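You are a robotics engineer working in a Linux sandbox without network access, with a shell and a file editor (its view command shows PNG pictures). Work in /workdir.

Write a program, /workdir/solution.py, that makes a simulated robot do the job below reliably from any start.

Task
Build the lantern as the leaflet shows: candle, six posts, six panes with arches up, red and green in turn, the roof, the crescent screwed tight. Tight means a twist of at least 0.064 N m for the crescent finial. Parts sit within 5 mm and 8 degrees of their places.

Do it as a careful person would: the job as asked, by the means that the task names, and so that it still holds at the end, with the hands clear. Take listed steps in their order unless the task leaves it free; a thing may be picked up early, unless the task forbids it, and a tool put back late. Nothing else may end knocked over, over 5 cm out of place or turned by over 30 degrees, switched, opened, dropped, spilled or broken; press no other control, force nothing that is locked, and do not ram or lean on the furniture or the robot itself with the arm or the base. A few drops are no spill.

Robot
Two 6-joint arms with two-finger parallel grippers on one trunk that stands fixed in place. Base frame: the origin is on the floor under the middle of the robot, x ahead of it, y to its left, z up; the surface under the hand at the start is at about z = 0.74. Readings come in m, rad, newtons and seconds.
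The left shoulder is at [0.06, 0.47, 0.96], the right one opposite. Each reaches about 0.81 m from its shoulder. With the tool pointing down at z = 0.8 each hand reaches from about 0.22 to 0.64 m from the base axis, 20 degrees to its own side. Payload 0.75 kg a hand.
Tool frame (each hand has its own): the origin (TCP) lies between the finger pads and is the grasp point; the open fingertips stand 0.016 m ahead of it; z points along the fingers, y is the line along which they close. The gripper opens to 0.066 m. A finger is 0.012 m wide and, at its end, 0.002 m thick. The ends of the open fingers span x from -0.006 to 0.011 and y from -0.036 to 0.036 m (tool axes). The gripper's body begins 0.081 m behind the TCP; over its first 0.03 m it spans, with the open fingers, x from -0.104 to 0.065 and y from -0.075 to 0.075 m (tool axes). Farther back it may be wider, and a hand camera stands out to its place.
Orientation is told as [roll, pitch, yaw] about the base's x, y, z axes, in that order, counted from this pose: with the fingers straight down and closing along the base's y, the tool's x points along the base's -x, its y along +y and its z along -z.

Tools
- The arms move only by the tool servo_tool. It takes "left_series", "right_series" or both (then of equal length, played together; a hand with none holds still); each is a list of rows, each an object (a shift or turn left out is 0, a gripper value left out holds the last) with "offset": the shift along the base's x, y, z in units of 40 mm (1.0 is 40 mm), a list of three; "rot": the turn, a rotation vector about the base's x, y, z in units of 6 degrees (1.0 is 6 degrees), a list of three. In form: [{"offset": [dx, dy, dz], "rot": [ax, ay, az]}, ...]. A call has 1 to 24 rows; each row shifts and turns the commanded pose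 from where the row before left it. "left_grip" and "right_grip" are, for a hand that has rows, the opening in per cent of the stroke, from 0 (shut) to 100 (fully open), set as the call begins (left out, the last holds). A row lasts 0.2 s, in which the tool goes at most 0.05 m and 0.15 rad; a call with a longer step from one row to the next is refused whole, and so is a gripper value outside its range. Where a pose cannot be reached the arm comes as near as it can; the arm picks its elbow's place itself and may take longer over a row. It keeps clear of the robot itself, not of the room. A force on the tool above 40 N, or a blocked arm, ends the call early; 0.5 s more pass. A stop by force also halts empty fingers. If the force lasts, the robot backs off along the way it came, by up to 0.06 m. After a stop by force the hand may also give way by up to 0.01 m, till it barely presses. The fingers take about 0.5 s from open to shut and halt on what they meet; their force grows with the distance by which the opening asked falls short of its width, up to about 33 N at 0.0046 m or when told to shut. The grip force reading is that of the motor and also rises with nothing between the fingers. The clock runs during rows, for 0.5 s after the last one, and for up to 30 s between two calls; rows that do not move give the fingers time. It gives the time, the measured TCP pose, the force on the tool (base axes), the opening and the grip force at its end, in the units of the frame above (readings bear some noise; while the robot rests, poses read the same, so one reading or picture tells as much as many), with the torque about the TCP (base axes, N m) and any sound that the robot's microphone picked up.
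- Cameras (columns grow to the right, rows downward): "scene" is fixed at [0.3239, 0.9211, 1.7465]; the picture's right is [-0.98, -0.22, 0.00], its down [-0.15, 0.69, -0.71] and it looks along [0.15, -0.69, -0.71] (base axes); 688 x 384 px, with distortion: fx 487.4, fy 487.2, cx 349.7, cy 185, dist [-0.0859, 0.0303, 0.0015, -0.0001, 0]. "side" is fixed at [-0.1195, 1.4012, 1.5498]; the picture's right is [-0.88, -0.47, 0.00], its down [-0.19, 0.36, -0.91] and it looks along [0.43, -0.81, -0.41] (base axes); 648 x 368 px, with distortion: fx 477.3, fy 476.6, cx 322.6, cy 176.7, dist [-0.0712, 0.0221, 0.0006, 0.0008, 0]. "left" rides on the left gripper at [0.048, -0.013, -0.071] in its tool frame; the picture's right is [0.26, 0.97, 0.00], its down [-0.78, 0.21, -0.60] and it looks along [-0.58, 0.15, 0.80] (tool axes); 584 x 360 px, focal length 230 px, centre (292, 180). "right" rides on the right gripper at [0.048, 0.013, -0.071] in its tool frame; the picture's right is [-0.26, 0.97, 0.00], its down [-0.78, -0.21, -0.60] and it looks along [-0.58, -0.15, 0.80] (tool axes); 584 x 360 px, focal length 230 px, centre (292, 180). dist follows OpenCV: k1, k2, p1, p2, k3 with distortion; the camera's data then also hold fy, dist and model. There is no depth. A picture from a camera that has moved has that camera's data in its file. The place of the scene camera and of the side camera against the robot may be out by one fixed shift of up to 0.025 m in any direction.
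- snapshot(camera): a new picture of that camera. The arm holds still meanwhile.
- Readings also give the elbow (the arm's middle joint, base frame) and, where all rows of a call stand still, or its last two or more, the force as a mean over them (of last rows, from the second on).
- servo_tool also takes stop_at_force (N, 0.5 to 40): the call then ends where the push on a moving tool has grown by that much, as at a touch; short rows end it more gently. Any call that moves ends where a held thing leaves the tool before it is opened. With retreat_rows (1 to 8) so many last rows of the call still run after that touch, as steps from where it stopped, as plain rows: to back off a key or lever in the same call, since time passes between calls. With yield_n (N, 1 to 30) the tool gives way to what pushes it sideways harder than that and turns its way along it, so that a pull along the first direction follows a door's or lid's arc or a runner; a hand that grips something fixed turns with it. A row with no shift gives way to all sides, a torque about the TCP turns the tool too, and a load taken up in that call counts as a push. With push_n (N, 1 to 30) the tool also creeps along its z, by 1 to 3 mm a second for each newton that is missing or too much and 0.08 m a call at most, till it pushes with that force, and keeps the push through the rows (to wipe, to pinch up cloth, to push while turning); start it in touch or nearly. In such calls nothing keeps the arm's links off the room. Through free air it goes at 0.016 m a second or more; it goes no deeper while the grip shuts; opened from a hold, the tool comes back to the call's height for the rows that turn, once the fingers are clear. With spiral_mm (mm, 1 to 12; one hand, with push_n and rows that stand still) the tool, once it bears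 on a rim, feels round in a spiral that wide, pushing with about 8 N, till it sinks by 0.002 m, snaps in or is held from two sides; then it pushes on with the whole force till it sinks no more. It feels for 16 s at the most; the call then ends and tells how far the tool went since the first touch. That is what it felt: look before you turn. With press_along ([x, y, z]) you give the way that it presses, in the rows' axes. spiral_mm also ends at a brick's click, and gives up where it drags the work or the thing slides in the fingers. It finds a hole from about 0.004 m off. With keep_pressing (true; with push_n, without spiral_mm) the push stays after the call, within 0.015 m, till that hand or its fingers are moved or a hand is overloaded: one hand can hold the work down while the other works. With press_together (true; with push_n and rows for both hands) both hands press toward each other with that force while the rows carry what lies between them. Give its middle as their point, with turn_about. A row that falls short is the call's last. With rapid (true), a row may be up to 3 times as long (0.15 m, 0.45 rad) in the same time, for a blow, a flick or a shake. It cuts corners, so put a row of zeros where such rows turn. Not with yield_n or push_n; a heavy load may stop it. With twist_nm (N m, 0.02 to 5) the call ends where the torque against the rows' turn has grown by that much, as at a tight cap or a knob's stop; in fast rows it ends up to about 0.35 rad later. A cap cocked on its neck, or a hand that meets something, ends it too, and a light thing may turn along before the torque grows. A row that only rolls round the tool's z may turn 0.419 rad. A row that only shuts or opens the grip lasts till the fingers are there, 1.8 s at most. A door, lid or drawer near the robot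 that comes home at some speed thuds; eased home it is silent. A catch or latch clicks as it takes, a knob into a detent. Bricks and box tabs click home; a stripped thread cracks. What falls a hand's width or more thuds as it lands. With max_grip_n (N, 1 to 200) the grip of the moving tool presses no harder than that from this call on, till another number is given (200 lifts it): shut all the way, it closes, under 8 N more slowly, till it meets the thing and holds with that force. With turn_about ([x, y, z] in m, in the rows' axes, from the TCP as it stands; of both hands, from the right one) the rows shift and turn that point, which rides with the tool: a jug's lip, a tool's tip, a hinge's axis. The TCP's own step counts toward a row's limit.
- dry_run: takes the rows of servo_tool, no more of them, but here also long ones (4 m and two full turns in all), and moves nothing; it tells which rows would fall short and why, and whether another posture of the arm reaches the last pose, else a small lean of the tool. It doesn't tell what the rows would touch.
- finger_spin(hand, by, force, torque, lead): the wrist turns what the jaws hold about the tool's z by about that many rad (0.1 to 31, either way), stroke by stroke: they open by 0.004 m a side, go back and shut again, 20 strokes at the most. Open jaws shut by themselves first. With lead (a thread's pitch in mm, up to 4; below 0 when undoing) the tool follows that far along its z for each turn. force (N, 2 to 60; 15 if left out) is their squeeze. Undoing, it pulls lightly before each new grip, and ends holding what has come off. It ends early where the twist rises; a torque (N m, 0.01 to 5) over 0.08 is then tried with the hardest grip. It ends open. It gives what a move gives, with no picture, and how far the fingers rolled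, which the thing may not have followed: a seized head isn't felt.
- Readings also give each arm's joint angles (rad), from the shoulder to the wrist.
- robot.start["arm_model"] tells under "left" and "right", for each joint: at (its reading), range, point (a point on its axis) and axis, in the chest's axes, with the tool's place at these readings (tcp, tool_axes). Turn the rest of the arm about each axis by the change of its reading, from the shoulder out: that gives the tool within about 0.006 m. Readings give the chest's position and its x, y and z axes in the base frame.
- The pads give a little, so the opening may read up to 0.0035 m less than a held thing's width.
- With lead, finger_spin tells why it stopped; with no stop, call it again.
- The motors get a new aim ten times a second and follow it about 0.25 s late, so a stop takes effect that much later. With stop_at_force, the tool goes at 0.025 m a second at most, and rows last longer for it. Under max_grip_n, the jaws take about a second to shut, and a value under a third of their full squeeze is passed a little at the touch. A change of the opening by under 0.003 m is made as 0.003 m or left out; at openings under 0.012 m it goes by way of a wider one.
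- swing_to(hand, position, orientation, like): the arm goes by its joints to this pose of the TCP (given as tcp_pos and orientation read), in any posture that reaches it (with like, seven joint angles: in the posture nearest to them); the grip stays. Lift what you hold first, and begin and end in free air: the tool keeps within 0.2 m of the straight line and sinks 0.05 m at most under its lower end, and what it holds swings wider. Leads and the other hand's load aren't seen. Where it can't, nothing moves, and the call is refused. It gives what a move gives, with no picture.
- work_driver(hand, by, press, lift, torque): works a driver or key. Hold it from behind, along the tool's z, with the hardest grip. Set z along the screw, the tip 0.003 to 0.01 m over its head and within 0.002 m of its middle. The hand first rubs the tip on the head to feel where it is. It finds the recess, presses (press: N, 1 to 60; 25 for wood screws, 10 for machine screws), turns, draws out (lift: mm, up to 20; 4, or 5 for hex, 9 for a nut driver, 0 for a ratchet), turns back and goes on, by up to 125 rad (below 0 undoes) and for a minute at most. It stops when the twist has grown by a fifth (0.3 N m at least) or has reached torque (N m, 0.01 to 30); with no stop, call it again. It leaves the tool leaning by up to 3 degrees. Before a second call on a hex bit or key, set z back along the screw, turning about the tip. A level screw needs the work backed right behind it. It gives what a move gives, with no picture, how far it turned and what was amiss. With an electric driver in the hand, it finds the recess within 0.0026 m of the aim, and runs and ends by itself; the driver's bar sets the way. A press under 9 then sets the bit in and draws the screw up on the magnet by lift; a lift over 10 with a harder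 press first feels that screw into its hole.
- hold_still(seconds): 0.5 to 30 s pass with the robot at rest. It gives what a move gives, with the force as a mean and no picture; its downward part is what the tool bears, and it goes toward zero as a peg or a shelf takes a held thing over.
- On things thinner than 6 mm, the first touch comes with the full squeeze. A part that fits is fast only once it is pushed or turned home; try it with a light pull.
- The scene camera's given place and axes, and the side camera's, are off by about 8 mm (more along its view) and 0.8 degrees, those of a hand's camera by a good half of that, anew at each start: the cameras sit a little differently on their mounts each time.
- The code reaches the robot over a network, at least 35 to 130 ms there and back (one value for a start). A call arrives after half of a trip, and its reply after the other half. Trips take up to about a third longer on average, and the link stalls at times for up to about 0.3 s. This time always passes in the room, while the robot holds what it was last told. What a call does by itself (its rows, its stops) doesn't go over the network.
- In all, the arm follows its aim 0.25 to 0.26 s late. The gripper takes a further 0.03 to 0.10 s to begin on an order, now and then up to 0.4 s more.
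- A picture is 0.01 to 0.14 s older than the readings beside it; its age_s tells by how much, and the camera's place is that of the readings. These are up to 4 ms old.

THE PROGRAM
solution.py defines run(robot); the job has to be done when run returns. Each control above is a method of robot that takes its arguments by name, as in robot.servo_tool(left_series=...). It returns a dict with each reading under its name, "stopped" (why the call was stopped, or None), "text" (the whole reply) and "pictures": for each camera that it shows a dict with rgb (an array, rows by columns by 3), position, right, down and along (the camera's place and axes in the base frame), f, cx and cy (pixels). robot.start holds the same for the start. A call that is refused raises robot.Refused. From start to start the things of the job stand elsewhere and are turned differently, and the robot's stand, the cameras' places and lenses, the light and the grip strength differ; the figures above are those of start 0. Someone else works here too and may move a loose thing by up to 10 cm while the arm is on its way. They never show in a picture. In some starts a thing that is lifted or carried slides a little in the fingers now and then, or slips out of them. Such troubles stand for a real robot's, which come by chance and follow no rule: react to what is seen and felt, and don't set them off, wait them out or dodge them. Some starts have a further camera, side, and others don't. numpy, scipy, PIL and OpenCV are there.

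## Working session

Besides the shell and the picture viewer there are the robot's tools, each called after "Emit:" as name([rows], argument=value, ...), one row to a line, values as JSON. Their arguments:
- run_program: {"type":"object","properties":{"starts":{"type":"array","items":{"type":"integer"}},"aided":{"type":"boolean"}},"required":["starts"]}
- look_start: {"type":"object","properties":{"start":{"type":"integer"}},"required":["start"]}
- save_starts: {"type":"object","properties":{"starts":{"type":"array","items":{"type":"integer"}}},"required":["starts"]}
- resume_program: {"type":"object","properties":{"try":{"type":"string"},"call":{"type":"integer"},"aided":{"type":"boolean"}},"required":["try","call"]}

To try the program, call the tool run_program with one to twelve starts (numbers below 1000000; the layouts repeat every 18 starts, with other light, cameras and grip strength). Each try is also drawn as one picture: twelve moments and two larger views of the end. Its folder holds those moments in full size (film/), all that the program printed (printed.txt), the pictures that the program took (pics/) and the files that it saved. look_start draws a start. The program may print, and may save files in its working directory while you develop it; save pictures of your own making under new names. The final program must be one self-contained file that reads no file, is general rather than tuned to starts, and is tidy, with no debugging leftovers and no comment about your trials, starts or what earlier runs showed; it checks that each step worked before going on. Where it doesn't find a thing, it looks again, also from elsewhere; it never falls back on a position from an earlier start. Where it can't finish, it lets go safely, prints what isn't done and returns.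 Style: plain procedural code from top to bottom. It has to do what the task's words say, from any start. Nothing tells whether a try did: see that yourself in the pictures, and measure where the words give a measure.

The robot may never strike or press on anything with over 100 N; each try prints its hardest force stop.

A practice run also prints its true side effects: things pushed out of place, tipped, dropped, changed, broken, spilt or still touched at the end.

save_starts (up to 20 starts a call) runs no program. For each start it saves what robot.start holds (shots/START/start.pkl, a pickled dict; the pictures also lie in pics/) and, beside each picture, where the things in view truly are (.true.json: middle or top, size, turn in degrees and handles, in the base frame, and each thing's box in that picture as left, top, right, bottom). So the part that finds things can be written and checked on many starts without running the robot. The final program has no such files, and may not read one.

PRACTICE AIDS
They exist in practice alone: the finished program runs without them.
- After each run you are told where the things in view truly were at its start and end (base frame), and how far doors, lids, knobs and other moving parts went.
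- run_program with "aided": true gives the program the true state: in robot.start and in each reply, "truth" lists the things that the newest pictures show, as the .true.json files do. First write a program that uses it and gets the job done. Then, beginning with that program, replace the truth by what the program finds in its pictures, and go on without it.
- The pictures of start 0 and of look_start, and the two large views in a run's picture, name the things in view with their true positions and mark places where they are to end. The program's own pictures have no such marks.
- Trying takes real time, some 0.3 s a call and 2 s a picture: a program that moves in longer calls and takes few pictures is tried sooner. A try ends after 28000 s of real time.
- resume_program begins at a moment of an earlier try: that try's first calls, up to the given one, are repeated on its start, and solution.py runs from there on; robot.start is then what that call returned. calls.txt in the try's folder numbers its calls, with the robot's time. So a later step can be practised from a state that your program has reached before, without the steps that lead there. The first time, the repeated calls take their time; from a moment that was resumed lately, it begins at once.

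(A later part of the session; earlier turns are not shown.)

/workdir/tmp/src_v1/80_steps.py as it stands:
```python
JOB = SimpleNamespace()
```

```bash
cd /workdir; cat src/70_handling.py src/80_steps.py
```

```text
# ---------------------------------------------------------------- handling a thing

GRIP_FORCE = {"candle": 20}


def with_support(name):
    """A thing, after the rack or base that it stands in."""
    parent = FRAMES[name].parent
    return [parent, name] if FRAMES[parent].kind else [name]


def pinch(hand, name, grip):
    """From now on the thing rides with the hand, whose pads have drawn it into the plane between them."""
    slip = to_step(relate(name, hand)[0] @ grip) * (1, 0, 1, 0, 1, 0)
    put(name, hand, from_step(slip) @ inverse(grip), spread(0, (0, 0, 0.02)))
    loosen(name, (0.001, 0.0003, 0.001, 0.006, 0.015, 0.006), grip)


def take(hand, name, grip, width):
    """Closes a hand on a thing that lies somewhere or is in the other hand."""
    kind, giver = FRAMES[name].kind, FRAMES[name].parent
    travel(hand, joints_for(hand, where(name) @ grip @ shift(z=-REACH_IN)), opening_for(width))
    if not look(hand, *with_support(name)):
        note("not seen before the grip:", name)
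        if giver in HANDS:
            look(giver, name)
        elif not inspect(OTHER[hand], name, *with_support(name)[:-1]):
            raise Trouble(f"the {kind} is not where it was")
    move_straight(hand, where(name) @ grip @ shift(z=-REACH_IN * 0.7))
    line_up(hand, where(name) @ grip @ shift(z=-REACH_IN * 0.7), np.zeros(3), 0.0015, 1)
    move_straight(hand, where(name) @ grip)
    line_up(hand, where(name) @ grip, np.zeros(3), 0.0008, 2)
    note("at grip", name, mm(to_step(inverse(grip) @ relate(hand, name)[0])))
    set_grip(hand, 0, max_grip_n=GRIP_FORCE.get(kind, 200))
    note("gripped", mm(ARMS[hand].opening), mm(width))
    if not max(0.0007, width - 0.0045) < ARMS[hand].opening < width + 0.0015:
        let_go(hand, width)
        raise Trouble(f"the {hand} hand missed the {kind}")
    pinch(hand, name, grip)


def let_go(hand, width, parent=None):
    """Opens a hand and draws it back along its fingers; what it held is left on the parent."""
    name = held_by(hand)
    set_grip(hand, opening_for(width))
    if name:
        attach(name, parent)
    move_straight(hand, where(hand) @ shift(z=-REACH_IN), 0.05)


def pick_up(name, endings):
    cost, *choice = choose_grip(name, endings)
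    if cost == np.inf:
        raise Trouble(f"no grip on the {FRAMES[name].kind} is within reach")
    hand, grip, width = choice
    note("pick", name, hand, "lean", np.arccos(-(where(name) @ grip)[2, 2]), mm(grip[:3, 3]), joints_for(hand, where(name) @ grip))
    take(hand, name, grip, width)
    move_straight(hand, shift(z=LIFT) @ where(hand), 0.05)
    slacken(name, 0.0007)
    look(hand, name)


def hand_over(name, options):
    """Passes a held thing to the other hand, in one of the grips that this hand can finish with."""
    giver = FRAMES[name].parent
    taker, giver_width = OTHER[giver], ARMS[giver].opening + 0.0013
    for _, second, width in islice(second_grips(name, inverse(FRAMES[name].local), giver_width, options), 6):
        place = meeting_place(giver, name, second, width)
        if place is not None:
            break
    else:
        raise Trouble(f"the hands cannot meet on the {FRAMES[name].kind}")
    note("handover", name, mm(second[:3, 3]), joints_for(giver, place @ inverse(FRAMES[name].local)), joints_for(taker, place @ second))
    travel(giver, joints_for(giver, place @ inverse(FRAMES[name].local)))
    slacken(name, 0.0007)
    inspect(taker, name)
    take(taker, name, second, width)
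    let_go(giver, giver_width)
    slacken(name, 0.001)
    look(taker, name)
    look(giver, name)
    park(giver)


def best_ending(name, places):
    """Of some places and their likenesses, the one that the holding hand brings a thing to most easily, with its cost."""
    hand, grip = FRAMES[name].parent, inverse(FRAMES[name].local)
    room = surroundings(hand, [OTHER[hand]])
    goals = likenesses(name, places)
    costs = [tool_cost(hand, goal @ grip, LIFT) for goal in goals]
    return next(((costs[k] + extra, goals[k]) for margin, extra in ((-0.0005, 0), (-0.003, 2)) for k in np.argsort(costs)
                 if costs[k] < 4.5 and has_room(hand, goals[k] @ grip, ARMS[hand].opening, room, margin)), (np.inf, None))


def get_hold(names, places):
    """Gets one of some like things into a hand that can bring it to one of some places; returns the thing and the place."""
    name, kind = names[0], FRAMES[names[0]].kind
    endings = {hand: usable_grips(hand, name, places, GRIPS[kind], surroundings(hand, [name, OTHER[hand]])) for hand in HANDS}
    note("endings", name, {hand: [round(float(c), 2) for c, i, _ in options[:3]] for hand, options in endings.items()})
    if len(names) > 1:
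        name = min(names, key=lambda name: choose_grip(name, endings)[0] + length(relate(name, "base")[0][:3, 3]))
    if FRAMES[name].parent not in HANDS:
        find(name)
        pick_up(name, endings)
    for passes in range(4):
        hand = FRAMES[name].parent
        cost, goal = best_ending(name, places)
        onward = next(second_grips(name, inverse(FRAMES[name].local), ARMS[hand].opening + 0.0013, endings[OTHER[hand]]), (np.inf,))
        if cost < min(onward[0] + HANDOVER_COST + passes, RELAY_COST + 1):
            return name, goal
        hand_over(name, endings[OTHER[hand]] if onward[0] < np.inf else RELAYS.get(kind, []))
    raise Trouble(f"the {kind} is held in a way that does not reach its place")


# ---------------------------------------------------------------- putting the parts together

RIM = {"candle": WELL_TOP - BASE_FLOOR, "post": SOCKET_TOP - BASE_FLOOR, "roof": 0.012}  # how deep a part sinks into its seat
ROOF_SEAT = shift(z=0.115)
SEATS = {}  # of the parts that are built in
PANE_LEAN = 0.2
# Where a pane's leading edge is sent: across the slot, above its floor, and then also the pane's lean.
PANE_DESCENT = [(0.008, 0.022), (0.005, 0.017), (0.001, 0.0115)]
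PANE_CATCH = [(-0.005, 0.01, PANE_LEAN), (-0.004, 0.009, PANE_LEAN / 2), (-0.003, 0.008, 0.01), (-0.003, 0.007, -0.04), (-0.0015, 0.003, 0)]


def tool_for(name, support, place):
    """The tool's pose that brings what it holds to a place on a support."""
    return where(support) @ place @ inverse(FRAMES[name].local)


def off_seat(name, support, seat):
    """How far a thing is from a seat, along the seat's axes."""
    return (inverse(seat) @ relate(name, support)[0])[:3, 3]


def is_seated(name, support, seat):
    """Whether a thing, or one of its likenesses, sits in a seat."""
    kind = FRAMES[name].kind
    steps = np.array([to_step(inverse(seat) @ relate(name, support)[0] @ same) for same in SAME_LOOK[kind]])
    if kind in ("post", "candle", "crescent"):
        steps[:, 5] *= 0.1
    step = steps[length(steps[:, 3:]).argmin()]
    note("seat", name, mm(step))
    return FRAMES[name].parent == support and length(step[:3]) < 0.0035 and length(step[3:]) < 0.11


def watch(hand, name, support):
    """Looks with both cameras at a thing that a hand works on and at its support, from elsewhere if need be."""
    seen = {*look(hand, support, name), *look(OTHER[hand], support, name)}
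    for size in (0.002, 0.006):
        for missing in {name, support} - seen:
            slacken(missing, size)
            seen |= inspect(OTHER[hand], missing, *{name, support} - {missing})
    if {name, support} - seen:
        raise Trouble(f"the {FRAMES[name].kind} cannot be seen over the {support}")


def bring_over(name, support, place):
    """Carries a held thing to a place over its support, and the other hand to where it sees both."""
    hand = FRAMES[name].parent
    travel(hand, joints_for(hand, tool_for(name, support, place)))
    slacken(name, 0.0007)
    look(hand, support, name)
    inspect(OTHER[hand], name, support)


def hover(name, support, place, tolerance):
    hand = FRAMES[name].parent
    move_straight(hand, tool_for(name, support, place))
    watch(hand, name, support)
    line_up(hand, tool_for(name, support, place), FRAMES[name].local[:3, 3], tolerance, 3)


def lower_in(name, support, seat):
    """Lowers a held thing straight into its seat; tells whether it went past the rim."""
    hand, rim = FRAMES[name].parent, RIM[FRAMES[name].kind]
    hover(name, support, shift(z=rim + 0.005) @ seat, 0.0006)
    note("hover", name, mm(off_seat(name, support, seat)))
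    for height in (max(rim - 0.008, 0.001), 0.0):
        push_to(hand, tool_for(name, support, shift(z=height) @ seat))
        note("  down", mm(off_seat(name, support, seat)), LINK.reply[hand + "_ft_force"])
        if off_seat(name, support, seat)[2] > height + 0.0045:
            return False
    return True


def on_edge(seat, side, across, height, lean=PANE_LEAN):
    """A pane's pose with the leading edge of its foot so far before a slot's middle and above its floor."""
    return seat @ shift(0, side * across, height) @ spin(X, side * lean) @ shift(0, side * PANE_THICKNESS / 2)


def slide_in(name, seat, side):
    """Draws the edge of a leaning pane over a slot till it catches, and stands it up; tells whether it went in."""
    hand = FRAMES[name].parent
    move_straight(hand, tool_for(name, "base", on_edge(seat, side, 0.014, 0.036)))
    hover(name, "base", on_edge(seat, side, 0.0105, 0.027), 0.001)
    note("hover", name, side, mm(off_seat(name, "base", seat)))
    for across, height in PANE_DESCENT:
        lead = shift(z=tool_at(hand, ARMS[hand].sent)[2, 3] - where(hand)[2, 3])
        push_to(hand, lead @ tool_for(name, "base", on_edge(seat, side, across, height)), 0.02)
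        note("  sweep", mm(off_seat(name, "base", seat)), LINK.reply[hand + "_ft_force"])
    for across, height, lean in PANE_CATCH:
        if off_seat(name, "base", seat)[2] > 0.0108 or lean == 0:
            push_to(hand, lead @ tool_for(name, "base", on_edge(seat, side, across, height, lean)), 0.012 if lean == PANE_LEAN else 0.03)
            note("  down", mm(off_seat(name, "base", seat)), LINK.reply[hand + "_ft_force"])
    return off_seat(name, "base", seat)[2] < 0.008


def release(name, support):
    """Lets go of a thing on its support and looks how it stands."""
    hand = FRAMES[name].parent
    relax(hand)
    let_go(hand, ARMS[hand].opening + 0.0013, support)
    loosen(name, spread((0.001, 0.001, 0.003), 0.02))
    slacken("base", 0.0005)
    seen = look(OTHER[hand], support, name) + look(hand, support, name)
    if name not in seen:
        find(name)


def spare_parts(kind):
    """The parts of a kind that are not built in; if one of them has left its rack, only that one."""
    names = [name for name, frame in FRAMES.items() if frame.kind == kind and name not in SEATS]
    return [name for name in names if FRAMES[name].parent != FRAMES[name].home[0]][:1] or names


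def install(kind, seat):
    """Puts a candle, post, pane or roof into its seat in the base."""
    name, goal = get_hold(spare_parts(kind), [where("base") @ seat])
    hand, goal = FRAMES[name].parent, inverse(where("base")) @ goal
    outside = np.sign(goal[:3, 1] @ goal[:3, 3])
    side = min((outside, -outside), key=lambda side: 0.4 * (side != outside)
               + strain(joints_for(hand, tool_for(name, "base", on_edge(goal, side, 0.014, 0.036)))))
    note("install", name, hand, joints_for(hand, tool_for(name, "base", goal)))
    for attempt in range(4):
        if attempt:
            move_straight(hand, shift(z=0.016) @ where(hand), 0.04)
            slacken(name, 0.001)
        else:
            bring_over(name, "base", shift(z=RIM[kind] + 0.018) @ goal if kind in RIM else on_edge(goal, side, 0.032, 0.04))
        if lower_in(name, "base", goal) if kind in RIM else slide_in(name, goal, side):
            break
    else:
        move_straight(hand, shift(z=0.014) @ where(hand), 0.04)
        raise Trouble(f"the {kind} does not go into its seat")
    release(name, "base")
    if not is_seated(name, "base", seat):
        raise Trouble(f"the {kind} does not sit right")
    SEATS[name] = seat


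# ---------------------------------------------------------------- making room


def within_mat(points):
    """How far inside the mat's outline the outermost of some points lies, all in the mat's frame."""
    outline = BELIEF.mat_outline
    inward = unit(np.roll(outline, -2, axis=0) + np.roll(outline, -3, axis=0) - outline - np.roll(outline, -1, axis=0))
    return ((points[:, None, :2] - outline) * inward).sum(-1).min()


def on_mat(*ignore):
    """The things on the mat, in its frame, but for these and what rides on them."""
    return pack([(shape_of(name), relate(name, "mat")[0]) for name in things()
                 if rides_on(name, "mat") and not any(name == other or rides_on(name, other) for other in ignore)])


def site_cost(spot):
    """How ill a spot on the mat suits the lantern: the left hand is to come straight down on its top."""
    left, right = (length(apply(where("mat"), spot)[:2] - SHOULDER[hand][:2]) for hand in HANDS)
    return 5 * max(left, 0.505) + 5 * max(0, 0.45 - left) + right + 2 * max(0, 0.085 - within_mat(spot[None]))


def building_place():
    """The best pose on the mat that the base can be drawn to; None if it is hardly better than where it is."""
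    here, room = FRAMES["base"].local, on_mat("base", "crescent")
    margin, enough = min(0.008, gap([(SHAPES["base"], here)], room)), site_cost(here[:3, 3]) - 0.07
    spots = [spot for spot in CELLS[::2, ::2].reshape(-1, 3) if within_mat(spot[None]) > 0.058 and site_cost(spot) < enough]
    places = (pose(spot, here[:3, :3]) @ spin(Z, yaw) for spot in sorted(spots, key=site_cost) for yaw in (0, 0.15, -0.15, 0.3, -0.3, 0.45, -0.45))
    return next((place for place in places if all(gap([(SHAPES["base"], on_way)], room) > margin for on_way in way_to(place)[::-1])), None)


def way_to(place):
    """The base's poses on the mat, on its straight way to a place."""
    here = FRAMES["base"].local
    return [here @ from_step(part * to_step(inverse(here) @ place)) for part in np.linspace(0.15, 1, 10)]


def free_places(name, keep_clear=()):
    """Poses in which a thing can rest on the mat as it did, well away from other things and some more points.

    What stands upright is put near the left hand, which then needs no help with it.
    """
    shape, local = shape_of(name), FRAMES[name].home[1]
    taken = np.vstack([on_mat(name).cloud, *keep_clear])[:, :2]
    spots = CELLS[::7, ::7].reshape(-1, 3)
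    spots = [spot for spot in spots if within_mat(spot[None]) > shape.radius + 0.005]
    shoulder = apply(inverse(where("mat")), SHOULDER["left" if local[2, 2] > 0.9 else "right"])
    spots.sort(key=lambda spot: max(length((spot - shoulder)[:2]), 0.45) - 4 * min(length(taken - spot[:2]).min() - shape.radius, 0.07))
    return [where("mat") @ resting(shape, spin(Z, yaw) @ local, spot) for spot in spots[:3] for yaw in np.arange(6) * np.pi / 3]


def set_down(name, places):
    """Puts a thing at one of some places on the mat."""
    goal = get_hold([name], places)[1]
    hand, grip = FRAMES[name].parent, inverse(FRAMES[name].local)
    travel(hand, joints_for(hand, shift(z=0.025) @ goal @ grip))
    move_straight(hand, shift(z=0.008) @ goal @ grip)
    push_to(hand, shift(z=-0.001) @ goal @ grip)
    relax(hand)
    let_go(hand, ARMS[hand].opening + 0.0013, "mat")
    put_on_mat(name, inverse(where("mat")) @ goal, 0.003)
    find(name)


def drag_grip(place):
    """The hand, grip and width with which to draw the base to a place; an arm pulls hardest toward its shoulder."""
    options = []
    for hand in HANDS:
        room = surroundings(hand, ["base", OTHER[hand]])
        for grip, same in product(GRIPS["base"], SAME_LOOK["base"]):
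            start, end = (frame @ same @ grip.tool for frame in (where("base"), where("mat") @ place))
            way = unit((end - start)[:3, 3])
            cost = (tool_cost(hand, start, 0.01) + tool_cost(hand, end, 0.01) - way @ unit((start - where("base"))[:3, 3])
                    + 6 * abs(np.cross(start[:3, 3] - SHOULDER[hand], way)[2]))
            if cost < 8 and all(has_room(hand, tool, grip.width, room) for tool in (start, end)):
                options.append((cost, hand, same @ grip.tool, grip.width))
    if not options:
        raise Trouble("no grip on the base is within reach")
    return min(options, key=lambda option: option[0])[1:]


def leave_base(hand):
    relax(hand)
    let_go(hand, GRIPS["base"][0].width, "mat")
    loosen("mat", spread((0, 0, 0.001), 0))
    local = FRAMES["base"].local
    put_on_mat("base", resting(SHAPES["base"], spin(Z, heading(local[:3, 0])), local[:3, 3]), 0.004)


def draw_base(place):
    """Draws the base over the mat by one of its slots, with the command ahead of the hand by as much as that lags."""
    hand, grip, width = drag_grip(place)
    note("base grip", hand, joints_for(hand, where("base") @ grip))
    stages = way_to(place)[1::2] + [place]
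    take(hand, "base", grip, width)
    relax(hand)
    lead = np.zeros(3)
    for stage in stages:
        goal = shift(z=0.002) @ where("mat") @ stage @ inverse(FRAMES["base"].local)
        push_to(hand, pose(lead) @ goal, 0.05)
        lead = np.clip(lead + (goal - where(hand))[:3, 3], (-0.035, -0.035, -0.02), (0.035, 0.035, 0.008))
        note("drawn", mm((goal - where(hand))[:3, 3]), mm(lead), LINK.reply[hand + "_ft_force"])
    leave_base(hand)
    look(hand, "base")


def lies_among(name, clouds):
    """Whether a thing lies among some points on the mat, or may do so because its place is not known."""
    shape = shape_of(name)
    return (FRAMES[name].parent != "mat"
            or length((np.vstack(clouds) - apply(FRAMES[name].local, shape.centre))[:, :2]).min() < shape.radius + 0.004)


def move_base():
    """Brings the base to where both hands can work on it; the crescent is first put out of its way."""
    for _ in range(3):
        find("base")
        place = building_place()
        note("base at", [round(length(where("base")[:2, 3] - SHOULDER[h][:2]), 3) for h in HANDS])
        if place is None:
            return
        note("building place", mm((where("mat") @ place)[:3, 3]), [round(length((where("mat") @ place)[:2, 3] - SHOULDER[h][:2]), 3) for h in HANDS])
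        swept = [apply(on_way, SHAPES["base"].cloud) for on_way in way_to(place)]
        if FRAMES["crescent"].parent not in HANDS and lies_among("crescent", swept):
            find("crescent")
            FRAMES["crescent"].home = ("mat", FRAMES["crescent"].local)
        if FRAMES["crescent"].parent in HANDS or lies_among("crescent", swept):
            set_down("crescent", free_places("crescent", swept))
            find("base")
        draw_base(place)
    find("base")
```

```bash
cd /workdir; cat src/85_screw.py src/90_run.py dev/hooks.py dev/full.py dev/build.py dev/ed.py
```

```text
# ---------------------------------------------------------------- screwing the crescent on

PITCH = 0.001
NUT_SEAT = KNOB_TOP + 0.002  # where the pictures show the foot of a nut that is right down
THREAD_TOP = 0.007  # a nut lower than this has the stud in its hole
NEARLY_DOWN = 0.0018
MOON_OPENING = 0.046  # open fingers pass round the moon
STROKE_END = 2.7  # the wrist's angle at the end of a stroke
TIGHT = 0.22  # N m at the wrist's motor: the twist asked for, the joint's friction and the reading's noise, with room to spare


def on_stud(height):
    """The crescent's pose on the roof, turned as it is now, with its nut so high above its seat."""
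    return shift(z=NUT_SEAT + height) @ spin(Z, heading(relate("crescent", "roof")[0][:3, 0]))


def nut_height():
    return relate("crescent", "roof")[0][2, 3] - NUT_SEAT


def screwing_hand():
    """The hand that can come straight down on the lantern's top."""
    tool = where("roof") @ shift(z=STUD_TOP + 0.015) @ SCREW_GRIP.tool
    hand = max(HANDS, key=lambda hand: joints_for(hand, tool)[2])
    if joints_for(hand, tool)[2] < LOWEST_JOINTS[2]:
        raise Trouble("the lantern's top is out of reach")
    return hand


def get_moon(hand):
    """Gets the crescent's moon between a hand's fingers, with the nut's axis along them."""
    endings = {hand: [(0.0, SCREW_GRIP, None)], OTHER[hand]: []}
    if FRAMES["crescent"].parent not in HANDS:
        find("crescent")
        pick_up("crescent", endings)
    for _ in range(4):
        local = FRAMES["crescent"].local
        if FRAMES["crescent"].parent != hand:
            hand_over("crescent", endings[hand])
        elif ARMS[hand].opening < 0.005 and local[2, 2] < -np.cos(0.07) and length(local[:2, 3]) < 0.005:
            return
        else:
            hand_over("crescent", [(grip.cost, grip) for grip in GRIPS["crescent"][1:]])
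    raise Trouble("the crescent does not come straight into the fingers")


def roll(hand, angle):
    """Turns the wrist about the fingers; the other joints keep their commands."""
    arm, count = ARMS[hand], 1 + int(abs(angle) / 0.145)
    step = np.eye(6)[5] * angle / count
    arm.sent = arm.sent + count * step
    servo(hand, [row for _ in range(count) for row in rows_to(hand, arm.aim + step)] + [{}])


def twist(hand):
    """The torque with which the wrist turns clockwise."""
    return np.dot(LINK.reply[hand + "_moment"], -where(hand)[:3, 2])


def leave_moon(hand, height):
    """Opens the fingers on a crescent that sits on the stud."""
    place = on_stud(height)
    set_grip(hand, MOON_OPENING)
    relax(hand)
    put("crescent", "roof", place, spread((0.0003, 0.0003, 0.0007), (0.01, 0.01, 0.08)))
    loosen("roof", spread((0.001, 0.001, 0.0003), (0.003, 0.003, 0.04)))


def start_thread():
    """Sets the crescent on the stud and gives it its first half turn."""
    hand = screwing_hand()
    get_moon(hand)
    over = on_stud(0.028)
    over = over @ spin(Z, joints_for(hand, tool_for("crescent", "roof", over))[5] - STROKE_END + np.pi)
    ARMS[hand].palm = "turning palm"
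    bring_over("crescent", "roof", over)
    for _ in range(5):
        move_straight(hand, tool_for("crescent", "roof", on_stud(0.02)))
        hover("crescent", "roof", on_stud(0.014), 0.0005)
        note("hover", mm(off_seat("crescent", "roof", on_stud(0))))
        for height in (0.007, 0.0):
            push_to(hand, tool_for("crescent", "roof", on_stud(height)))
        slacken("crescent", 0.001)
        watch(hand, "crescent", "roof")
        note("down", mm(off_seat("crescent", "roof", on_stud(0))))
        if nut_height() < THREAD_TOP and length(off_seat("crescent", "roof", on_stud(0))[:2]) < 0.0025:
            break
        relax(hand)
        move_straight(hand, shift(z=0.014) @ where(hand), 0.04)
    else:
        raise Trouble("the crescent does not go onto the stud")
    height = nut_height()
    roll(hand, np.pi)
    leave_moon(hand, height - PITCH / 2)


def take_moon(hand):
    """Turns an open hand back and closes it on the moon of the crescent on the stud."""
    arm = ARMS[hand]
    grip = min((same @ SCREW_GRIP.tool for same in SAME_LOOK["crescent"]),
               key=lambda grip: wrap(joints_for(hand, where("crescent") @ grip)[5] + STROKE_END - np.pi))
    goal = joints_for(hand, where("crescent") @ grip)
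    if length((where("crescent") @ grip - where(hand))[:3, 3]) > 0.008:
        travel(hand, goal, MOON_OPENING)
    else:
        roll(hand, goal[5] - arm.joints[5])
    watch(hand, "crescent", "roof")
    move_straight(hand, where("crescent") @ grip)
    line_up(hand, where("crescent") @ grip, np.zeros(3), 0.0007, 2)
    note("moon", mm(nut_height()), mm(to_step(inverse(grip) @ relate(hand, "crescent")[0])), "roof", roof_turn())
    for _ in range(3):
        set_grip(hand, 0)
        if 0.0007 < arm.opening < 0.004:
            return
        higher = 0.003 if arm.opening > 0.0007 else -0.003
        note("  regrip", mm(arm.opening))
        set_grip(hand, 0.016)
        move_straight(hand, shift(z=higher) @ where(hand))
    set_grip(hand, MOON_OPENING)
    raise Trouble(f"the {hand} hand missed the moon")


def turn_moon(hand, angle):
    """Turns the crescent clockwise."""
    before = ARMS[hand].joints[5]
    roll(hand, angle)
    turned = ARMS[hand].joints[5] - before
    FRAMES["crescent"].local = FRAMES["crescent"].local @ spin(Z, -turned) @ shift(z=-PITCH * turned / (2 * np.pi))


def roof_turn():
    """How far the roof is turned anticlockwise from its seat."""
    return wrap(heading(relate("roof", "base")[0][:3, 0]), np.pi / 3)


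def tighten():
    """Screws the crescent down, half a turn at a time and slowly at the end, till the twist is there."""
    hand = screwing_hand()
    ARMS[hand].palm = "turning palm"
    for _ in range(20):
        take_moon(hand)
        relax(hand)
        push_to(hand, shift(z=-0.004) @ where(hand))
        while ARMS[hand].joints[5] < STROKE_END - 0.05 and twist(hand) < TIGHT:
            step = 0.05 if twist(hand) > TIGHT / 2 else 0.16 if nut_height() < NEARLY_DOWN else 1.1
            turn_moon(hand, min(step, STROKE_END - ARMS[hand].joints[5]))
            note("  turn", ARMS[hand].joints[5], twist(hand), mm(ARMS[hand].opening))
        tight = twist(hand) >= TIGHT
        leave_moon(hand, max(nut_height(), -0.0005))
        if tight:
            watch(hand, "crescent", "roof")
            note("tight", mm(nut_height()), roof_turn())
            if nut_height() < NEARLY_DOWN:
                return
    raise Trouble("the crescent does not come tight")


def straighten_roof():
    """Tightening drags the roof round on its posts; a far smaller twist turns it back."""
    hand = screwing_hand()
    for _ in range(3):
        look(OTHER[hand], "base", "roof")
        if abs(roof_turn()) < 0.05:
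            return
        take_moon(hand)
        relax(hand)
        back, before = roof_turn(), heading(on_stud(0)[:3, 0])
        roll(hand, back)
        note("  back", back, twist(hand))
        FRAMES["roof"].local = FRAMES["roof"].local @ spin(Z, -back)
        leave_moon(hand, nut_height())
        watch(hand, "crescent", "roof")
        note("straightened", roof_turn(), wrap(heading(on_stud(0)[:3, 0]) - before))
        if wrap(heading(on_stud(0)[:3, 0]) - before) > 0.06:
            tighten()


# ---------------------------------------------------------------- the job


def recover():
    """After trouble: finds out what the hands still hold, and lets go of what they should not."""
    for hand, arm in ARMS.items():
        name = held_by(hand)
        arm.palm = "palm"
        with suppress(Trouble):
            relax(hand)
            if name == "base":
                leave_base(hand)
            elif name:
                set_grip(hand, 0)
                slacken(name, 0.002)
                if arm.opening < 0.0007:
                    note("LOST", name)
                    attach(name, None)
            elif arm.opening < 0.04:
                let_go(hand, arm.opening)


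def attempt(step, *arguments):
    """Does a step, and tries it again after trouble."""
    for remaining in (3, 2, 1, 0):
        try:
            return step(*arguments)
        except Trouble as trouble:
            note("TROUBLE", step.__name__, trouble)
            if not remaining:
                raise
            recover()


def farthest_first(seats, hand):
    return sorted(range(6), key=lambda index: -length((where("base") @ seats(index))[:3, 3] - SHOULDER[hand]))


def build():
    for hand in HANDS:
        swing(hand, PARKED[hand])
    survey()
    checkpoint("survey")
    attempt(install, "candle", shift(z=BASE_FLOOR))
    checkpoint("candle")
    attempt(move_base)
    checkpoint("base")
    for index in farthest_first(socket_pose, "left"):
        attempt(install, "post", socket_pose(index))
    checkpoint("posts")
    first = farthest_first(socket_pose, "right")[0]
    for step, kind in zip((-1, 0, 1, -2, -3, 2), 3 * ("red pane", "green pane")):
        attempt(install, kind, slot_pose(first + step))
    checkpoint("panes")
    attempt(install, "roof", ROOF_SEAT)
    checkpoint("roof")
    attempt(start_thread)
    checkpoint("started")
    attempt(tighten)
    checkpoint("tight")
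    attempt(straighten_roof)


def run(robot):
    connect(robot)
    SEATS.clear()
    build()
    for hand in HANDS:
        ARMS[hand].palm = "palm"
    for hand in HANDS:
        park(hand)
# ======== development hooks
import pickle as _pk, time as _tm, json as _js, glob as _gl, os as _os, traceback as _tb
np.set_printoptions(precision=2,suppress=True,linewidth=200)
_LOG=open('log.txt','a'); _N=[0]; _CALL=[0]; _T0=_tm.time()
def log(*a): print(f"[{LINK.reply['time_s']:6.1f} c{_CALL[0]}]",*a,file=_LOG,flush=True)
def _state(): return dict(FRAMES=FRAMES,ARMS=ARMS,cov=BELIEF.cov,outline=BELIEF.mat_outline,SEATS=SEATS)
def _restore(s):
    FRAMES.clear(); FRAMES.update(s['FRAMES']); ARMS.clear(); ARMS.update(s['ARMS']); BELIEF.cov=s['cov']
    [vars(f).__setitem__('sighting',(0,0)) for f in FRAMES.values()]; [vars(a).setdefault('palm','palm') for a in ARMS.values()]; BELIEF.mat_outline=s.get('outline'); SEATS.update(s.get('SEATS',{}))
_new_shot=new_shot
def new_shot(hand,picture):
    s=_new_shot(hand,picture); _N[0]+=1; s.n=_N[0]; _os.makedirs('s',exist_ok=True)
    st=_state(); st['cov']=st['cov'].astype(np.float64)
    _pk.dump(dict(hand=hand,pic={k:v for k,v in picture.items() if k!='rgb'},png=cv2.imencode('.png',picture['rgb'])[1],state=st,t=LINK.reply['time_s'],call=_CALL[0]),open(f's/{s.n}.pkl','wb'))
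    return s
class _Rb:
    def __init__(s,rb): s._rb=rb; s.start=rb.start; s.Refused=rb.Refused; s.truth=rb.start.get('truth')
    def __getattr__(s,k):
        f=getattr(s._rb,k)
        def g(**a):
            r=f(**a); _CALL[0]+=1
            if r.get('truth'): s.truth=r['truth']
            if r.get('stopped'): log('STOPPED',k,r['stopped'])
            snd=[l for l in str(r.get('text')).split('\n') if 'sound' in l.lower() or 'heard' in l.lower()]
            if snd: log('SOUND',snd)
            return r
        return g
def mm(v): return (np.asarray(v)*1e3).round(2)
def checkpoint(tag): _pk.dump(dict(_state(),call=_CALL[0],n=_N[0]),open(f'cp_{tag}.pkl','wb')); log('CHECKPOINT',tag,'call',_CALL[0])
def resume(robot,path):
    LINK.robot=_Rb(robot); LINK.lenses=_pk.load(open("/workdir/dev/lenses.pkl","rb")); reset_belief(); s=_pk.load(open(path,'rb')); _restore(s); _CALL[0]=s['call']; take_readings(robot.start)
def start_no(): return int(_os.getcwd().split('start')[-1].split('_')[0])
KIND={'lantern base':'base','battery candle':'candle','brass post':'post','red pane':'red pane','green pane':'green pane','lantern roof':'roof','crescent finial':'crescent'}
def truth_list(s):
    L=[]
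    for f in _gl.glob(f'/workdir/shots/{s%18}/pics/*.true.json'):
        for t in _js.load(open(f))['things']:
            if t['name'] in KIND and not any(length(np.array(t['centre'])-u['centre'])<.004 for u in L): L.append(t)
    return L
def from_truth(L,sig=1.):
    M=inverse(FRAMES['mat'].local); G=lambda n:[t for t in L if t['name'].endswith(n)]
    for n,k in (('base','base'),('roof','roof'),('candle','candle')):
        t=G(n)[0]; add_frame(k,'mat',M@shift(*t['centre'][:2],.752)@spin(Z,np.radians(t['yaw'])),spread((.001*sig,.001*sig,.0001),(.001,.001,.01*sig)),k)
    for n,k,PL in (('post','post rack',POST_PLACES),('pane','pane rack',PANE_PLACES)):
        c=np.mean([t['centre'] for t in G(n)],0); yaw=np.radians(np.median([t['yaw'] for t in G(n)])+90)
        T=shift(c[0],c[1],.752)@spin(Z,wrap(yaw,np.pi)); add_frame(k,'mat',M@T,spread((.002*sig,.002*sig,.0001),(.001,.001,.01*sig)),k)
        for i,p in enumerate(PL):
            t=min(G(n),key=lambda t:length((T@p)[:2,3]-t['centre'][:2]))
            add_frame(f'{n} {i}',k,p,spread((.0005,.0005,.0002),(.025,.01 if n=='pane' else .025,.02)),KIND[t['name']])
    t=G('finial')[0]; c=np.array(t['centre'])
    if t['tilt']<20: add_frame('crescent','mat',M@shift(c[0],c[1],.752)@spin(Z,np.radians(t['yaw'])),spread((.002,.002,.0001),(.002,.002,.03)),'crescent')
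    else:
        add_frame('crescent','mat',M@pose(c)@spin(Z,np.radians(t['yaw']))@spin(X,np.radians(t['tilt']))@shift(z=-.0285),spread(.002,.03),'crescent')

_run=None
def guarded(f):
    def g(robot):
        try: f(robot)
        except Exception: log(_tb.format_exc()); print('FAILED',_tb.format_exc().strip().split('\n')[-1])
    return g
def note(*a): log(*[np.round(x,2) if isinstance(x,(float,np.floating)) else x for x in a])
def log_fit(shot,name,fit,moved):
    log('  shot',shot.n,shot.hand,name,'none' if fit is None else f"{'' if merit(fit)>=GOOD_FIT else 'X'}{fit.quality:.2f}/{len(fit.trust)}/s{fit.surprise:.1f}{' MOVED' if moved else ''}")
_servo=servo
def servo(hand,rows,opening=None,**o):
    try: _servo(hand,rows,opening,**o)
    finally: print(_CALL[0],hand,len(rows),*np.r_[ARMS[hand].joints,ARMS[hand].aim,ARMS[hand].sag,ARMS[hand].opening,LINK.reply[hand+'_ft_force']].round(4),file=_SV,flush=True)
_SV=open('servo.txt','a')
def truth_note(tag,kinds=None):
    L=LINK.robot.truth
    if not L: return
    L=L['things'] if isinstance(L,dict) else L
    b=[t for t in L if t['name']=='lantern base']
    if not b: return
    b=b[0]; out=[]
    for t in L:
        d=np.array(t['centre'])-b['centre']
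        if t is not b and t['name'] in KIND and length(d[:2])<.09 and (kinds is None or KIND[t['name']] in kinds):
            out.append(f"{KIND[t['name']][:3]} r{length(d[:2])*1e3:.0f} z{t['centre'][2]*1e3:.0f} t{t['tilt']}"+(f" y{(t['yaw']-b['yaw']+30)%60-30:.0f}" if 'roof' in t['name'] else ''))
    log('TRUTH',tag,b['centre'][:2],'; '.join(out))
_is_seated=is_seated
def is_seated(name,support,seat): truth_note(name,[FRAMES[name].kind]); return _is_seated(name,support,seat)
_run=run
def run(robot): _run(_Rb(robot))
run=guarded(run)
import sys,glob
s=''.join(open(f).read() for f in sorted(glob.glob('/workdir/src/[0-9]*.py'))).rstrip()+'\n'
for f in sys.argv[1:]: s+='\n\n'+open('/workdir/dev/'+f+'.py').read()
compile(s,'solution.py','exec'); open('/workdir/solution.py','w').write(s)
def sub(p,*pairs):
    import glob
    p=glob.glob('/workdir/src/'+p+'*.py')[0] if p[0].isdigit() else p
    s=open(p).read()
    for a,b in zip(pairs[::2],pairs[1::2]):
        assert s.count(a)==1,(p,a,s.count(a)); s=s.replace(a,b)
    open(p,'w').write(s)
def redef(p,name,new):
    """replace a top-level function"""
    import glob,re
    p=glob.glob('/workdir/src/'+p+'*.py')[0]; s=open(p).read()
    m=re.search(r'^def '+name+r'\(.*?(?=^\S|\Z)',s[:],re.S|re.M); a=m.start()
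    m2=re.search(r'^[^\s)]',s[a+4:].split('\n',1)[1],re.M); b=len(s) if m2 is None else a+4+len(s[a+4:].split('\n',1)[0])+1+m2.start()
    open(p,'w').write(s[:a]+(new.strip('\n')+'\n\n\n' if new.strip() else '')+s[b:])
```

View /workdir/start0/pics/000_scene.png

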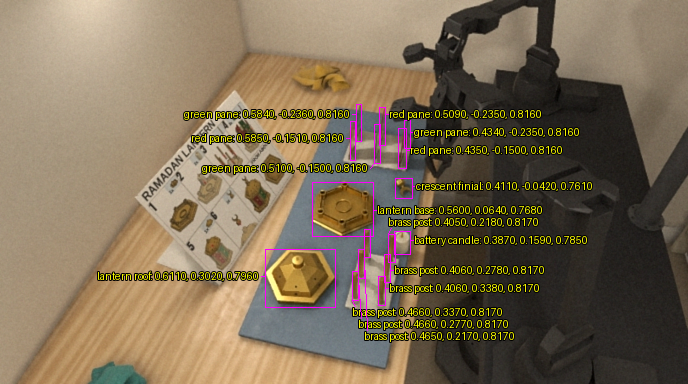

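```bash
cd /workdir; ls start0 start0/pics shots/0 shots/0/pics; cat shots/0/pics/*scene*.true.json | head -c 5000; ls runs/034_start23 | head -30
```

```text
shots/0:
pics
start.pkl

shots/0/pics:
000_left.json
000_left.png
000_left.true.json
000_right.json
000_right.png
000_right.true.json
000_scene.json
000_scene.png
000_scene.true.json
000_side.json
000_side.png
000_side.true.json

start0:
pics

start0/pics:
000_left.json
000_left.png
000_right.json
000_right.png
000_scene.json
000_scene.png
000_side.json
000_side.png
{"time_s": 0.0, "things": [{"name": "lantern base", "centre": [0.56, 0.064, 0.768], "size": [0.188, 0.163, 0.032], "yaw": -80.0, "tilt": 0, "foot_top_z": [0.752, 0.784], "box": [312, 182, 373, 236]}, {"name": "battery candle", "centre": [0.387, 0.159, 0.785], "size": [0.038, 0.038, 0.066], "yaw": -122.0, "tilt": 0, "foot_top_z": [0.752, 0.818], "box": [394, 231, 410, 254]}, {"name": "brass post", "centre": [0.406, 0.338, 0.817], "size": [0.012, 0.012, 0.115], "yaw": -91.0, "tilt": 0, "foot_top_z": [0.76, 0.875], "box": [378, 276, 385, 305]}, {"name": "red pane", "centre": [0.435, -0.15, 0.816], "size": [0.047, 0.003, 0.112], "yaw": -91.0, "tilt": 2, "foot_top_z": [0.76, 0.872], "box": [398, 128, 406, 168]}, {"name": "brass post", "centre": [0.406, 0.278, 0.817], "size": [0.012, 0.012, 0.115], "yaw": -91.0, "tilt": 0, "foot_top_z": [0.76, 0.875], "box": [384, 254, 390, 282]}, {"name": "green pane", "centre": [0.51, -0.15, 0.816], "size": [0.047, 0.003, 0.112], "yaw": -91.0, "tilt": 2, "foot_top_z": [0.76, 0.872], "box": [374, 124, 380, 163]}, {"name": "brass post", "centre": [0.405, 0.218, 0.817], "size": [0.012, 0.012, 0.115], "yaw": -91.0, "tilt": 0, "foot_top_z": [0.76, 0.875], "box": [388, 234, 395, 262]}, {"name": "red pane", "centre": [0.585, -0.151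, 0.816], "size": [0.047, 0.003, 0.112], "yaw": -91.0, "tilt": 2, "foot_top_z": [0.76, 0.872], "box": [350, 121, 355, 160]}, {"name": "brass post", "centre": [0.466, 0.337, 0.817], "size": [0.012, 0.012, 0.115], "yaw": -91.0, "tilt": 0, "foot_top_z": [0.76, 0.875], "box": [352, 271, 358, 300]}, {"name": "green pane", "centre": [0.434, -0.235, 0.816], "size": [0.047, 0.003, 0.112], "yaw": -91.0, "tilt": 2, "foot_top_z": [0.76, 0.872], "box": [404, 120, 410, 148]}, {"name": "brass post", "centre": [0.466, 0.277, 0.817], "size": [0.012, 0.012, 0.115], "yaw": -91.0, "tilt": 0, "foot_top_z": [0.76, 0.875], "box": [358, 249, 364, 278]}, {"name": "red pane", "centre": [0.509, -0.235, 0.816], "size": [0.047, 0.003, 0.112], "yaw": -91.0, "tilt": 2, "foot_top_z": [0.76, 0.872], "box": [379, 107, 385, 145]}, {"name": "brass post", "centre": [0.465, 0.217, 0.817], "size": [0.012, 0.012, 0.115], "yaw": -91.0, "tilt": 0, "foot_top_z": [0.76, 0.875], "box": [364, 229, 370, 257]}, {"name": "green pane", "centre": [0.584, -0.236, 0.816], "size": [0.047, 0.003, 0.112], "yaw": -91.0, "tilt": 2, "foot_top_z": [0.76, 0.872], "box": [356, 104, 361, 141]}, {"name": "lantern roof", "centre": [0.611, 0.302, 0.796], "size": [0.169, 0.146, 0.088], "yaw": 69.0, "tilt": 0, "foot_top_z": [0.752, 0.84], "box": [265, 249, 335, 307]}, {"name": "crescent finial", "centre": [0.411, -0.042, 0.761], "size": [0.034, 0.027, 0.054], "yaw": -140.0, "tilt": 107, "foot_top_z": [0.741, 0.782], "box": [395, 178, 412, 198]}]}calls.txt
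cp_candle.pkl
film
film.png
log.txt
pics
printed.txt
s
servo.txt
solution.py
```

```bash
cd /workdir; cat dev/e16.py; cat runs/034_start23/log.txt | tail -70; cat dev/show.py; cat runs/034_start23/printed.txt | tail
```

```text
def run(robot):
    connect(_Rb(robot)); SEATS.clear()
    for hand in HANDS: swing(hand,PARKED[hand])
    survey(); seat=shift(z=BASE_FLOOR); name,goal=get_hold(['candle'],[where('base')@seat]); hand=FRAMES[name].parent; goal=inverse(where('base'))@goal
    bring_over(name,'base',shift(z=.025)@goal); hover(name,'base',shift(z=.011)@goal,.0005)
    def rec(t):
        LINK.robot.snapshot(camera=OTHER[hand]); L=LINK.robot.truth; c=[x for x in L if 'candle' in x['name']][0]; b=[x for x in L if 'base' in x['name']][0]
        log(t,mm(to_step(inverse(goal)@relate(name,'base')[0]))[:5],LINK.reply[hand+'_ft_force'],'true',mm(np.array(c['centre'])-b['centre']+(0,0,-.029)),c['tilt'])
    rec('hover')
    for z in (.002,-.002,-.006,-.012,-.02):
        push_to(hand,tool_for(name,'base',shift(z=z)@goal)); rec(f'z {z}')
    for r in (.004,.008):
        for a in np.arange(4)*np.pi/2:
            push_to(hand,tool_for(name,'base',shift(r*np.cos(a),r*np.sin(a),-.008)@goal)); rec(f'  r {r} a {a:.1f}')
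    push_to(hand,tool_for(name,'base',shift(z=-.008)@goal)); rec('centre')
    release(name,'base'); rec('released'); checkpoint('candle')
    attempt(move_base); rec('moved')
    hand='left'; park(hand)
    try: follow(hand,[ARMS[hand].joints+(0,.2*k/10,0,0,0,0) for k in range(1,11)],stop_at_force=.5)
    except Trouble as e: log('stop',e,mm(ARMS[hand].aim-ARMS[hand].joints))
    park(hand); log(mm(ARMS[hand].aim-ARMS[hand].joints))
run=guarded(run)
[  96.8 c50]   shot 22 right base 0.75/345/s1.1
[  96.8 c50]   shot 22 right candle 0.65/76/s1.8
[  98.4 c52] hover [ 0.28 -0.26 10.04  2.31  0.42] [1.7, -1.6, 2.5] true [ 0.  0. 13.] 1
[ 100.0 c54] z 0.002 [-0.2  -0.07  1.52  0.72  3.61] [-12.7, 10.1, 4.0] true [1. 0. 5.] 1
[ 101.4 c56] z -0.002 [0.06 0.67 1.55 2.17 1.95] [-19.6, 18.1, 6.5] true [1. 0. 5.] 1
[ 102.7 c58] z -0.006 [ 0.75  1.45  1.23  9.26 -1.6 ] [2.0, -2.4, 12.7] true [ 1. -1.  5.] 1
[ 104.1 c60] z -0.012 [ 2.18  4.46  2.75 14.86 -6.44] [-16.8, 13.9, 13.5] true [ 3. -4.  7.] 6
[ 105.5 c62] z -0.02 [ 2.91  4.78 -3.3  21.42 -8.6 ] [-1.4, 0.4, 14.0] true [ 2. -4.  2.] 8
[ 107.1 c64]   r 0.004 a 0.0 [ 1.06  5.14  0.86  9.03 -1.53] [-9.0, 6.7, -1.7] true [ 4. -2.  7.] 9
[ 108.4 c66]   r 0.004 a 1.6 [ 0.2   0.1  -0.24 12.19 -1.75] [13.6, -14.9, -1.2] true [0. 1. 5.] 9
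[ 109.6 c68]   r 0.004 a 3.1 [ 0.    0.13 -0.06 13.25  0.78] [-1.6, 4.4, 8.0] true [0. 0. 5.] 9
[ 110.8 c70]   r 0.004 a 4.7 [ 2.57  3.62 -2.74  0.92  2.16] [-12.9, 13.2, 6.6] true [ 2. -4.  3.] 10
[ 112.2 c72]   r 0.008 a 0.0 [ 2.85  4.37 -2.87 -2.8  -1.83] [-21.0, 16.8, 7.6] true [ 3. -4.  3.] 10
[ 113.6 c74]   r 0.008 a 1.6 [-1.77 -1.96  0.92 14.34 -7.37] [12.6, -13.0, -0.5] true [-1.  4.  7.] 1
[ 115.0 c76]   r 0.008 a 3.1 [-2.44 -1.98  1.06 15.99  0.5 ] [-5.9, 9.8, 7.2] true [-1.  4.  7.] 2
[ 116.4 c78]   r 0.008 a 4.7 [ 3.53  6.36 -3.18  4.59  1.54] [-16.7, 18.8, 7.8] true [ 4. -6.  3.] 12
[ 117.8 c80] centre [ 2.96  3.65 -3.59 14.26 -3.92] [17.2, -17.3, -3.5] true [ 2. -3.  3.] 10
[ 122.3 c84]   shot 23 right base 0.75/380/s0.7
[ 122.3 c84]   shot 23 right candle 0.73/81/s4.7 MOVED
[ 122.3 c85]   shot 24 left base 0.74/351/s1.1
[ 122.3 c85]   shot 24 left candle 0.62/75/s4.2 MOVED
[ 122.3 c86] released [  -0.26   -2.     -0.13 -132.93   78.72] [12.7, -12.6, -4.1] true [ 2. -3.  3.] 10
[ 122.3 c86] CHECKPOINT candle call 86
[ 125.7 c88]   shot 25 left base 0.77/504/s0.9
[ 125.7 c88] base at [np.float64(0.666), np.float64(0.67)]
[ 125.7 c88] building place [390.    90.   752.02] [np.float64(0.503), np.float64(0.65)]
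[ 132.2 c90]   shot 26 right crescent 0.80/127/s1.6
[ 132.2 c90] endings crescent {'left': [], 'right': [0.0, 0.01, 0.03]}
[ 132.2 c91]   shot 27 right crescent 0.79/125/s2.3
[ 132.2 c91] pick crescent right lean 0.09 [0.   8.43 8.38] [0.98 0.83 1.24 0.06 1.07 1.64]
[ 150.8 c95]   shot 28 right crescent 0.75/136/s1.6
[ 155.7 c99] at grip crescent [ 0.19 -0.64  1.59 -1.53  0.33  0.79]
[ 156.7 c100] gripped 25.8 26.4
[ 158.2 c102]   shot 29 right crescent 0.71/116/s1.0
[ 174.6 c110]   shot 30 right crescent 0.70/140/s0.9
[ 179.2 c112]   shot 31 left base 0.79/513/s0.9
[ 179.2 c112] base grip left [-0.86  1.07  0.79 -0.02  0.92  0.11]
[ 181.2 c114]   shot 32 left base 0.75/426/s1.0
[ 185.0 c117] at grip base [ 0.78 -0.    0.42  0.82  0.28 -4.01]
[ 186.1 c118] gripped 9.3 9.3
[ 189.0 c120] drawn [-10.98  -4.17   1.69] [-10.98  -4.17   1.69] [22.2, -17.4, -6.8]
[ 190.8 c121] drawn [-5.63 -3.7  -3.34] [-16.6   -7.87  -1.65] [21.0, -10.7, -7.2]
[ 192.5 c122] drawn [-4.94  2.42 -7.08] [-21.55  -5.45  -8.73] [22.7, -10.4, -4.4]
[ 192.5 c123] STOPPED servo_tool stopped in row 5 (left hand): the held thing left the tool; the commanded pose is now the measured one
[ 195.3 c124] TROUBLE move_base stopped in row 5 (left hand): the held thing left the tool; the commanded pose is now the measured one
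[ 203.5 c131]   shot 33 left base X0.22/460/s3.3
[ 207.6 c133]   shot 34 left base X0.15/562/s4.0
[ 207.6 c134]   shot 35 left base X0.16/563/s2.3
[ 211.8 c136]   shot 36 left base X0.26/482/s3.4
[ 221.7 c142] detect base 0.77
[ 226.4 c144]   shot 40 left base 0.77/456/s1.7
[ 226.4 c144] base at [np.float64(0.579), np.float64(0.639)]
[ 226.4 c144] building place [390.    90.   753.25] [np.float64(0.503), np.float64(0.65)]
[ 226.4 c144] base grip left [-0.89  0.82  1.24  0.05  1.12  1.2 ]
[ 230.7 c146]   shot 41 left base 0.69/390/s1.7
[ 233.4 c148] at grip base [-0.36  0.69 -0.28  0.45  1.28 -1.64]
[ 234.5 c149] gripped 9.3 9.3
[ 236.8 c151] drawn [-4.25  1.99  1.79] [-4.25  1.99  1.79] [17.9, -18.1, -9.3]
[ 238.0 c152] drawn [ 1.07 -2.18  0.83] [-3.18 -0.19  2.62] [16.2, -17.2, -10.8]
[ 239.2 c153] drawn [-0.61 -0.68 -0.32] [-3.79 -0.87  2.31] [18.0, -16.7, -10.2]
[ 240.5 c154] drawn [-1.61  0.69 -1.6 ] [-5.4  -0.18  0.71] [16.8, -15.1, -9.9]
[ 241.8 c155] drawn [-1.8   1.66 -2.37] [-7.2   1.48 -1.66] [16.5, -14.9, -8.0]
[ 242.8 c156] drawn [-0.42  0.75 -2.39] [-7.61  2.24 -4.05] [19.4, -16.4, -5.3]
[ 246.8 c160]   shot 42 left base 0.70/407/s1.5
[ 254.2 c163]   shot 43 left base 0.78/500/s1.6
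[ 254.2 c163] base at [np.float64(0.505), np.float64(0.648)]
[ 254.2 c164] moved [  -0.27   -1.99   -0.12 -133.16   78.4 ] [-3.5, 11.9, 1.6] true [ 2. -4.  3.] 10
[ 259.6 c166] STOPPED servo_tool stopped in row 1 (left hand): the force on the tool changed by as much as was asked; the commanded pose now lies on the row's line, as far along as the tool got
[ 261.6 c167] stop stopped in row 1 (left hand): the force on the tool changed by as much as was asked; the commanded pose now lies on the row's line, as far along as the tool got [  1.46 -10.85   0.11  -0.49  -4.22   1.68]
[ 262.9 c168] [ 4.35  2.46 -3.43 -5.87 -0.65  6.56]
"""show.py run n:name,name ... -> /tmp/s.png ; fits anew from the saved belief"""
exec(open('/workdir/dev/lib.py').read())
run=sys.argv[1]; ims=[]; N=int(os.environ.get('N',420))
for a in sys.argv[2:]:
    n,_,names=a.partition(':'); shot=load(run,int(n)); raw=names.endswith('!'); names=names.rstrip('!')
    if not names: ims.append(square(shot.rgb,N)); continue
    fits=[fit_thing(shot,k) for k in names.split(',')]; print(n,[None if f is None else (round(f.quality,2),len(f.trust),round(f.surprise,1),(f.step*1e3).round(1)) for f in fits])
    u=np.vstack([f.edges.pixels for f in fits if f is not None]+[np.zeros((0,2))])
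    if not len(u): ims.append(square(shot.rgb,N)); continue
    c=(u.min(0)+u.max(0))/2; r=(u.max(0)-u.min(0)).max()/2+12; box=np.r_[np.maximum(c-r,0),np.minimum(c+r,shot.size)]
    ims.append(drawfit(shot,[] if raw else fits,N,box))
k=max(1,1300//N); H=[max(i.shape[0] for i in ims[j:j+k]) for j in range(0,len(ims),k)]; out=np.zeros((sum(H),N*min(k,len(ims))+2,3),np.uint8)
for i,im in enumerate(ims): y=sum(H[:i//k]); out[y:y+im.shape[0],i%k*N:i%k*N+im.shape[1]]=im
cv2.imwrite('/tmp/s.png',out[...,::-1])
```

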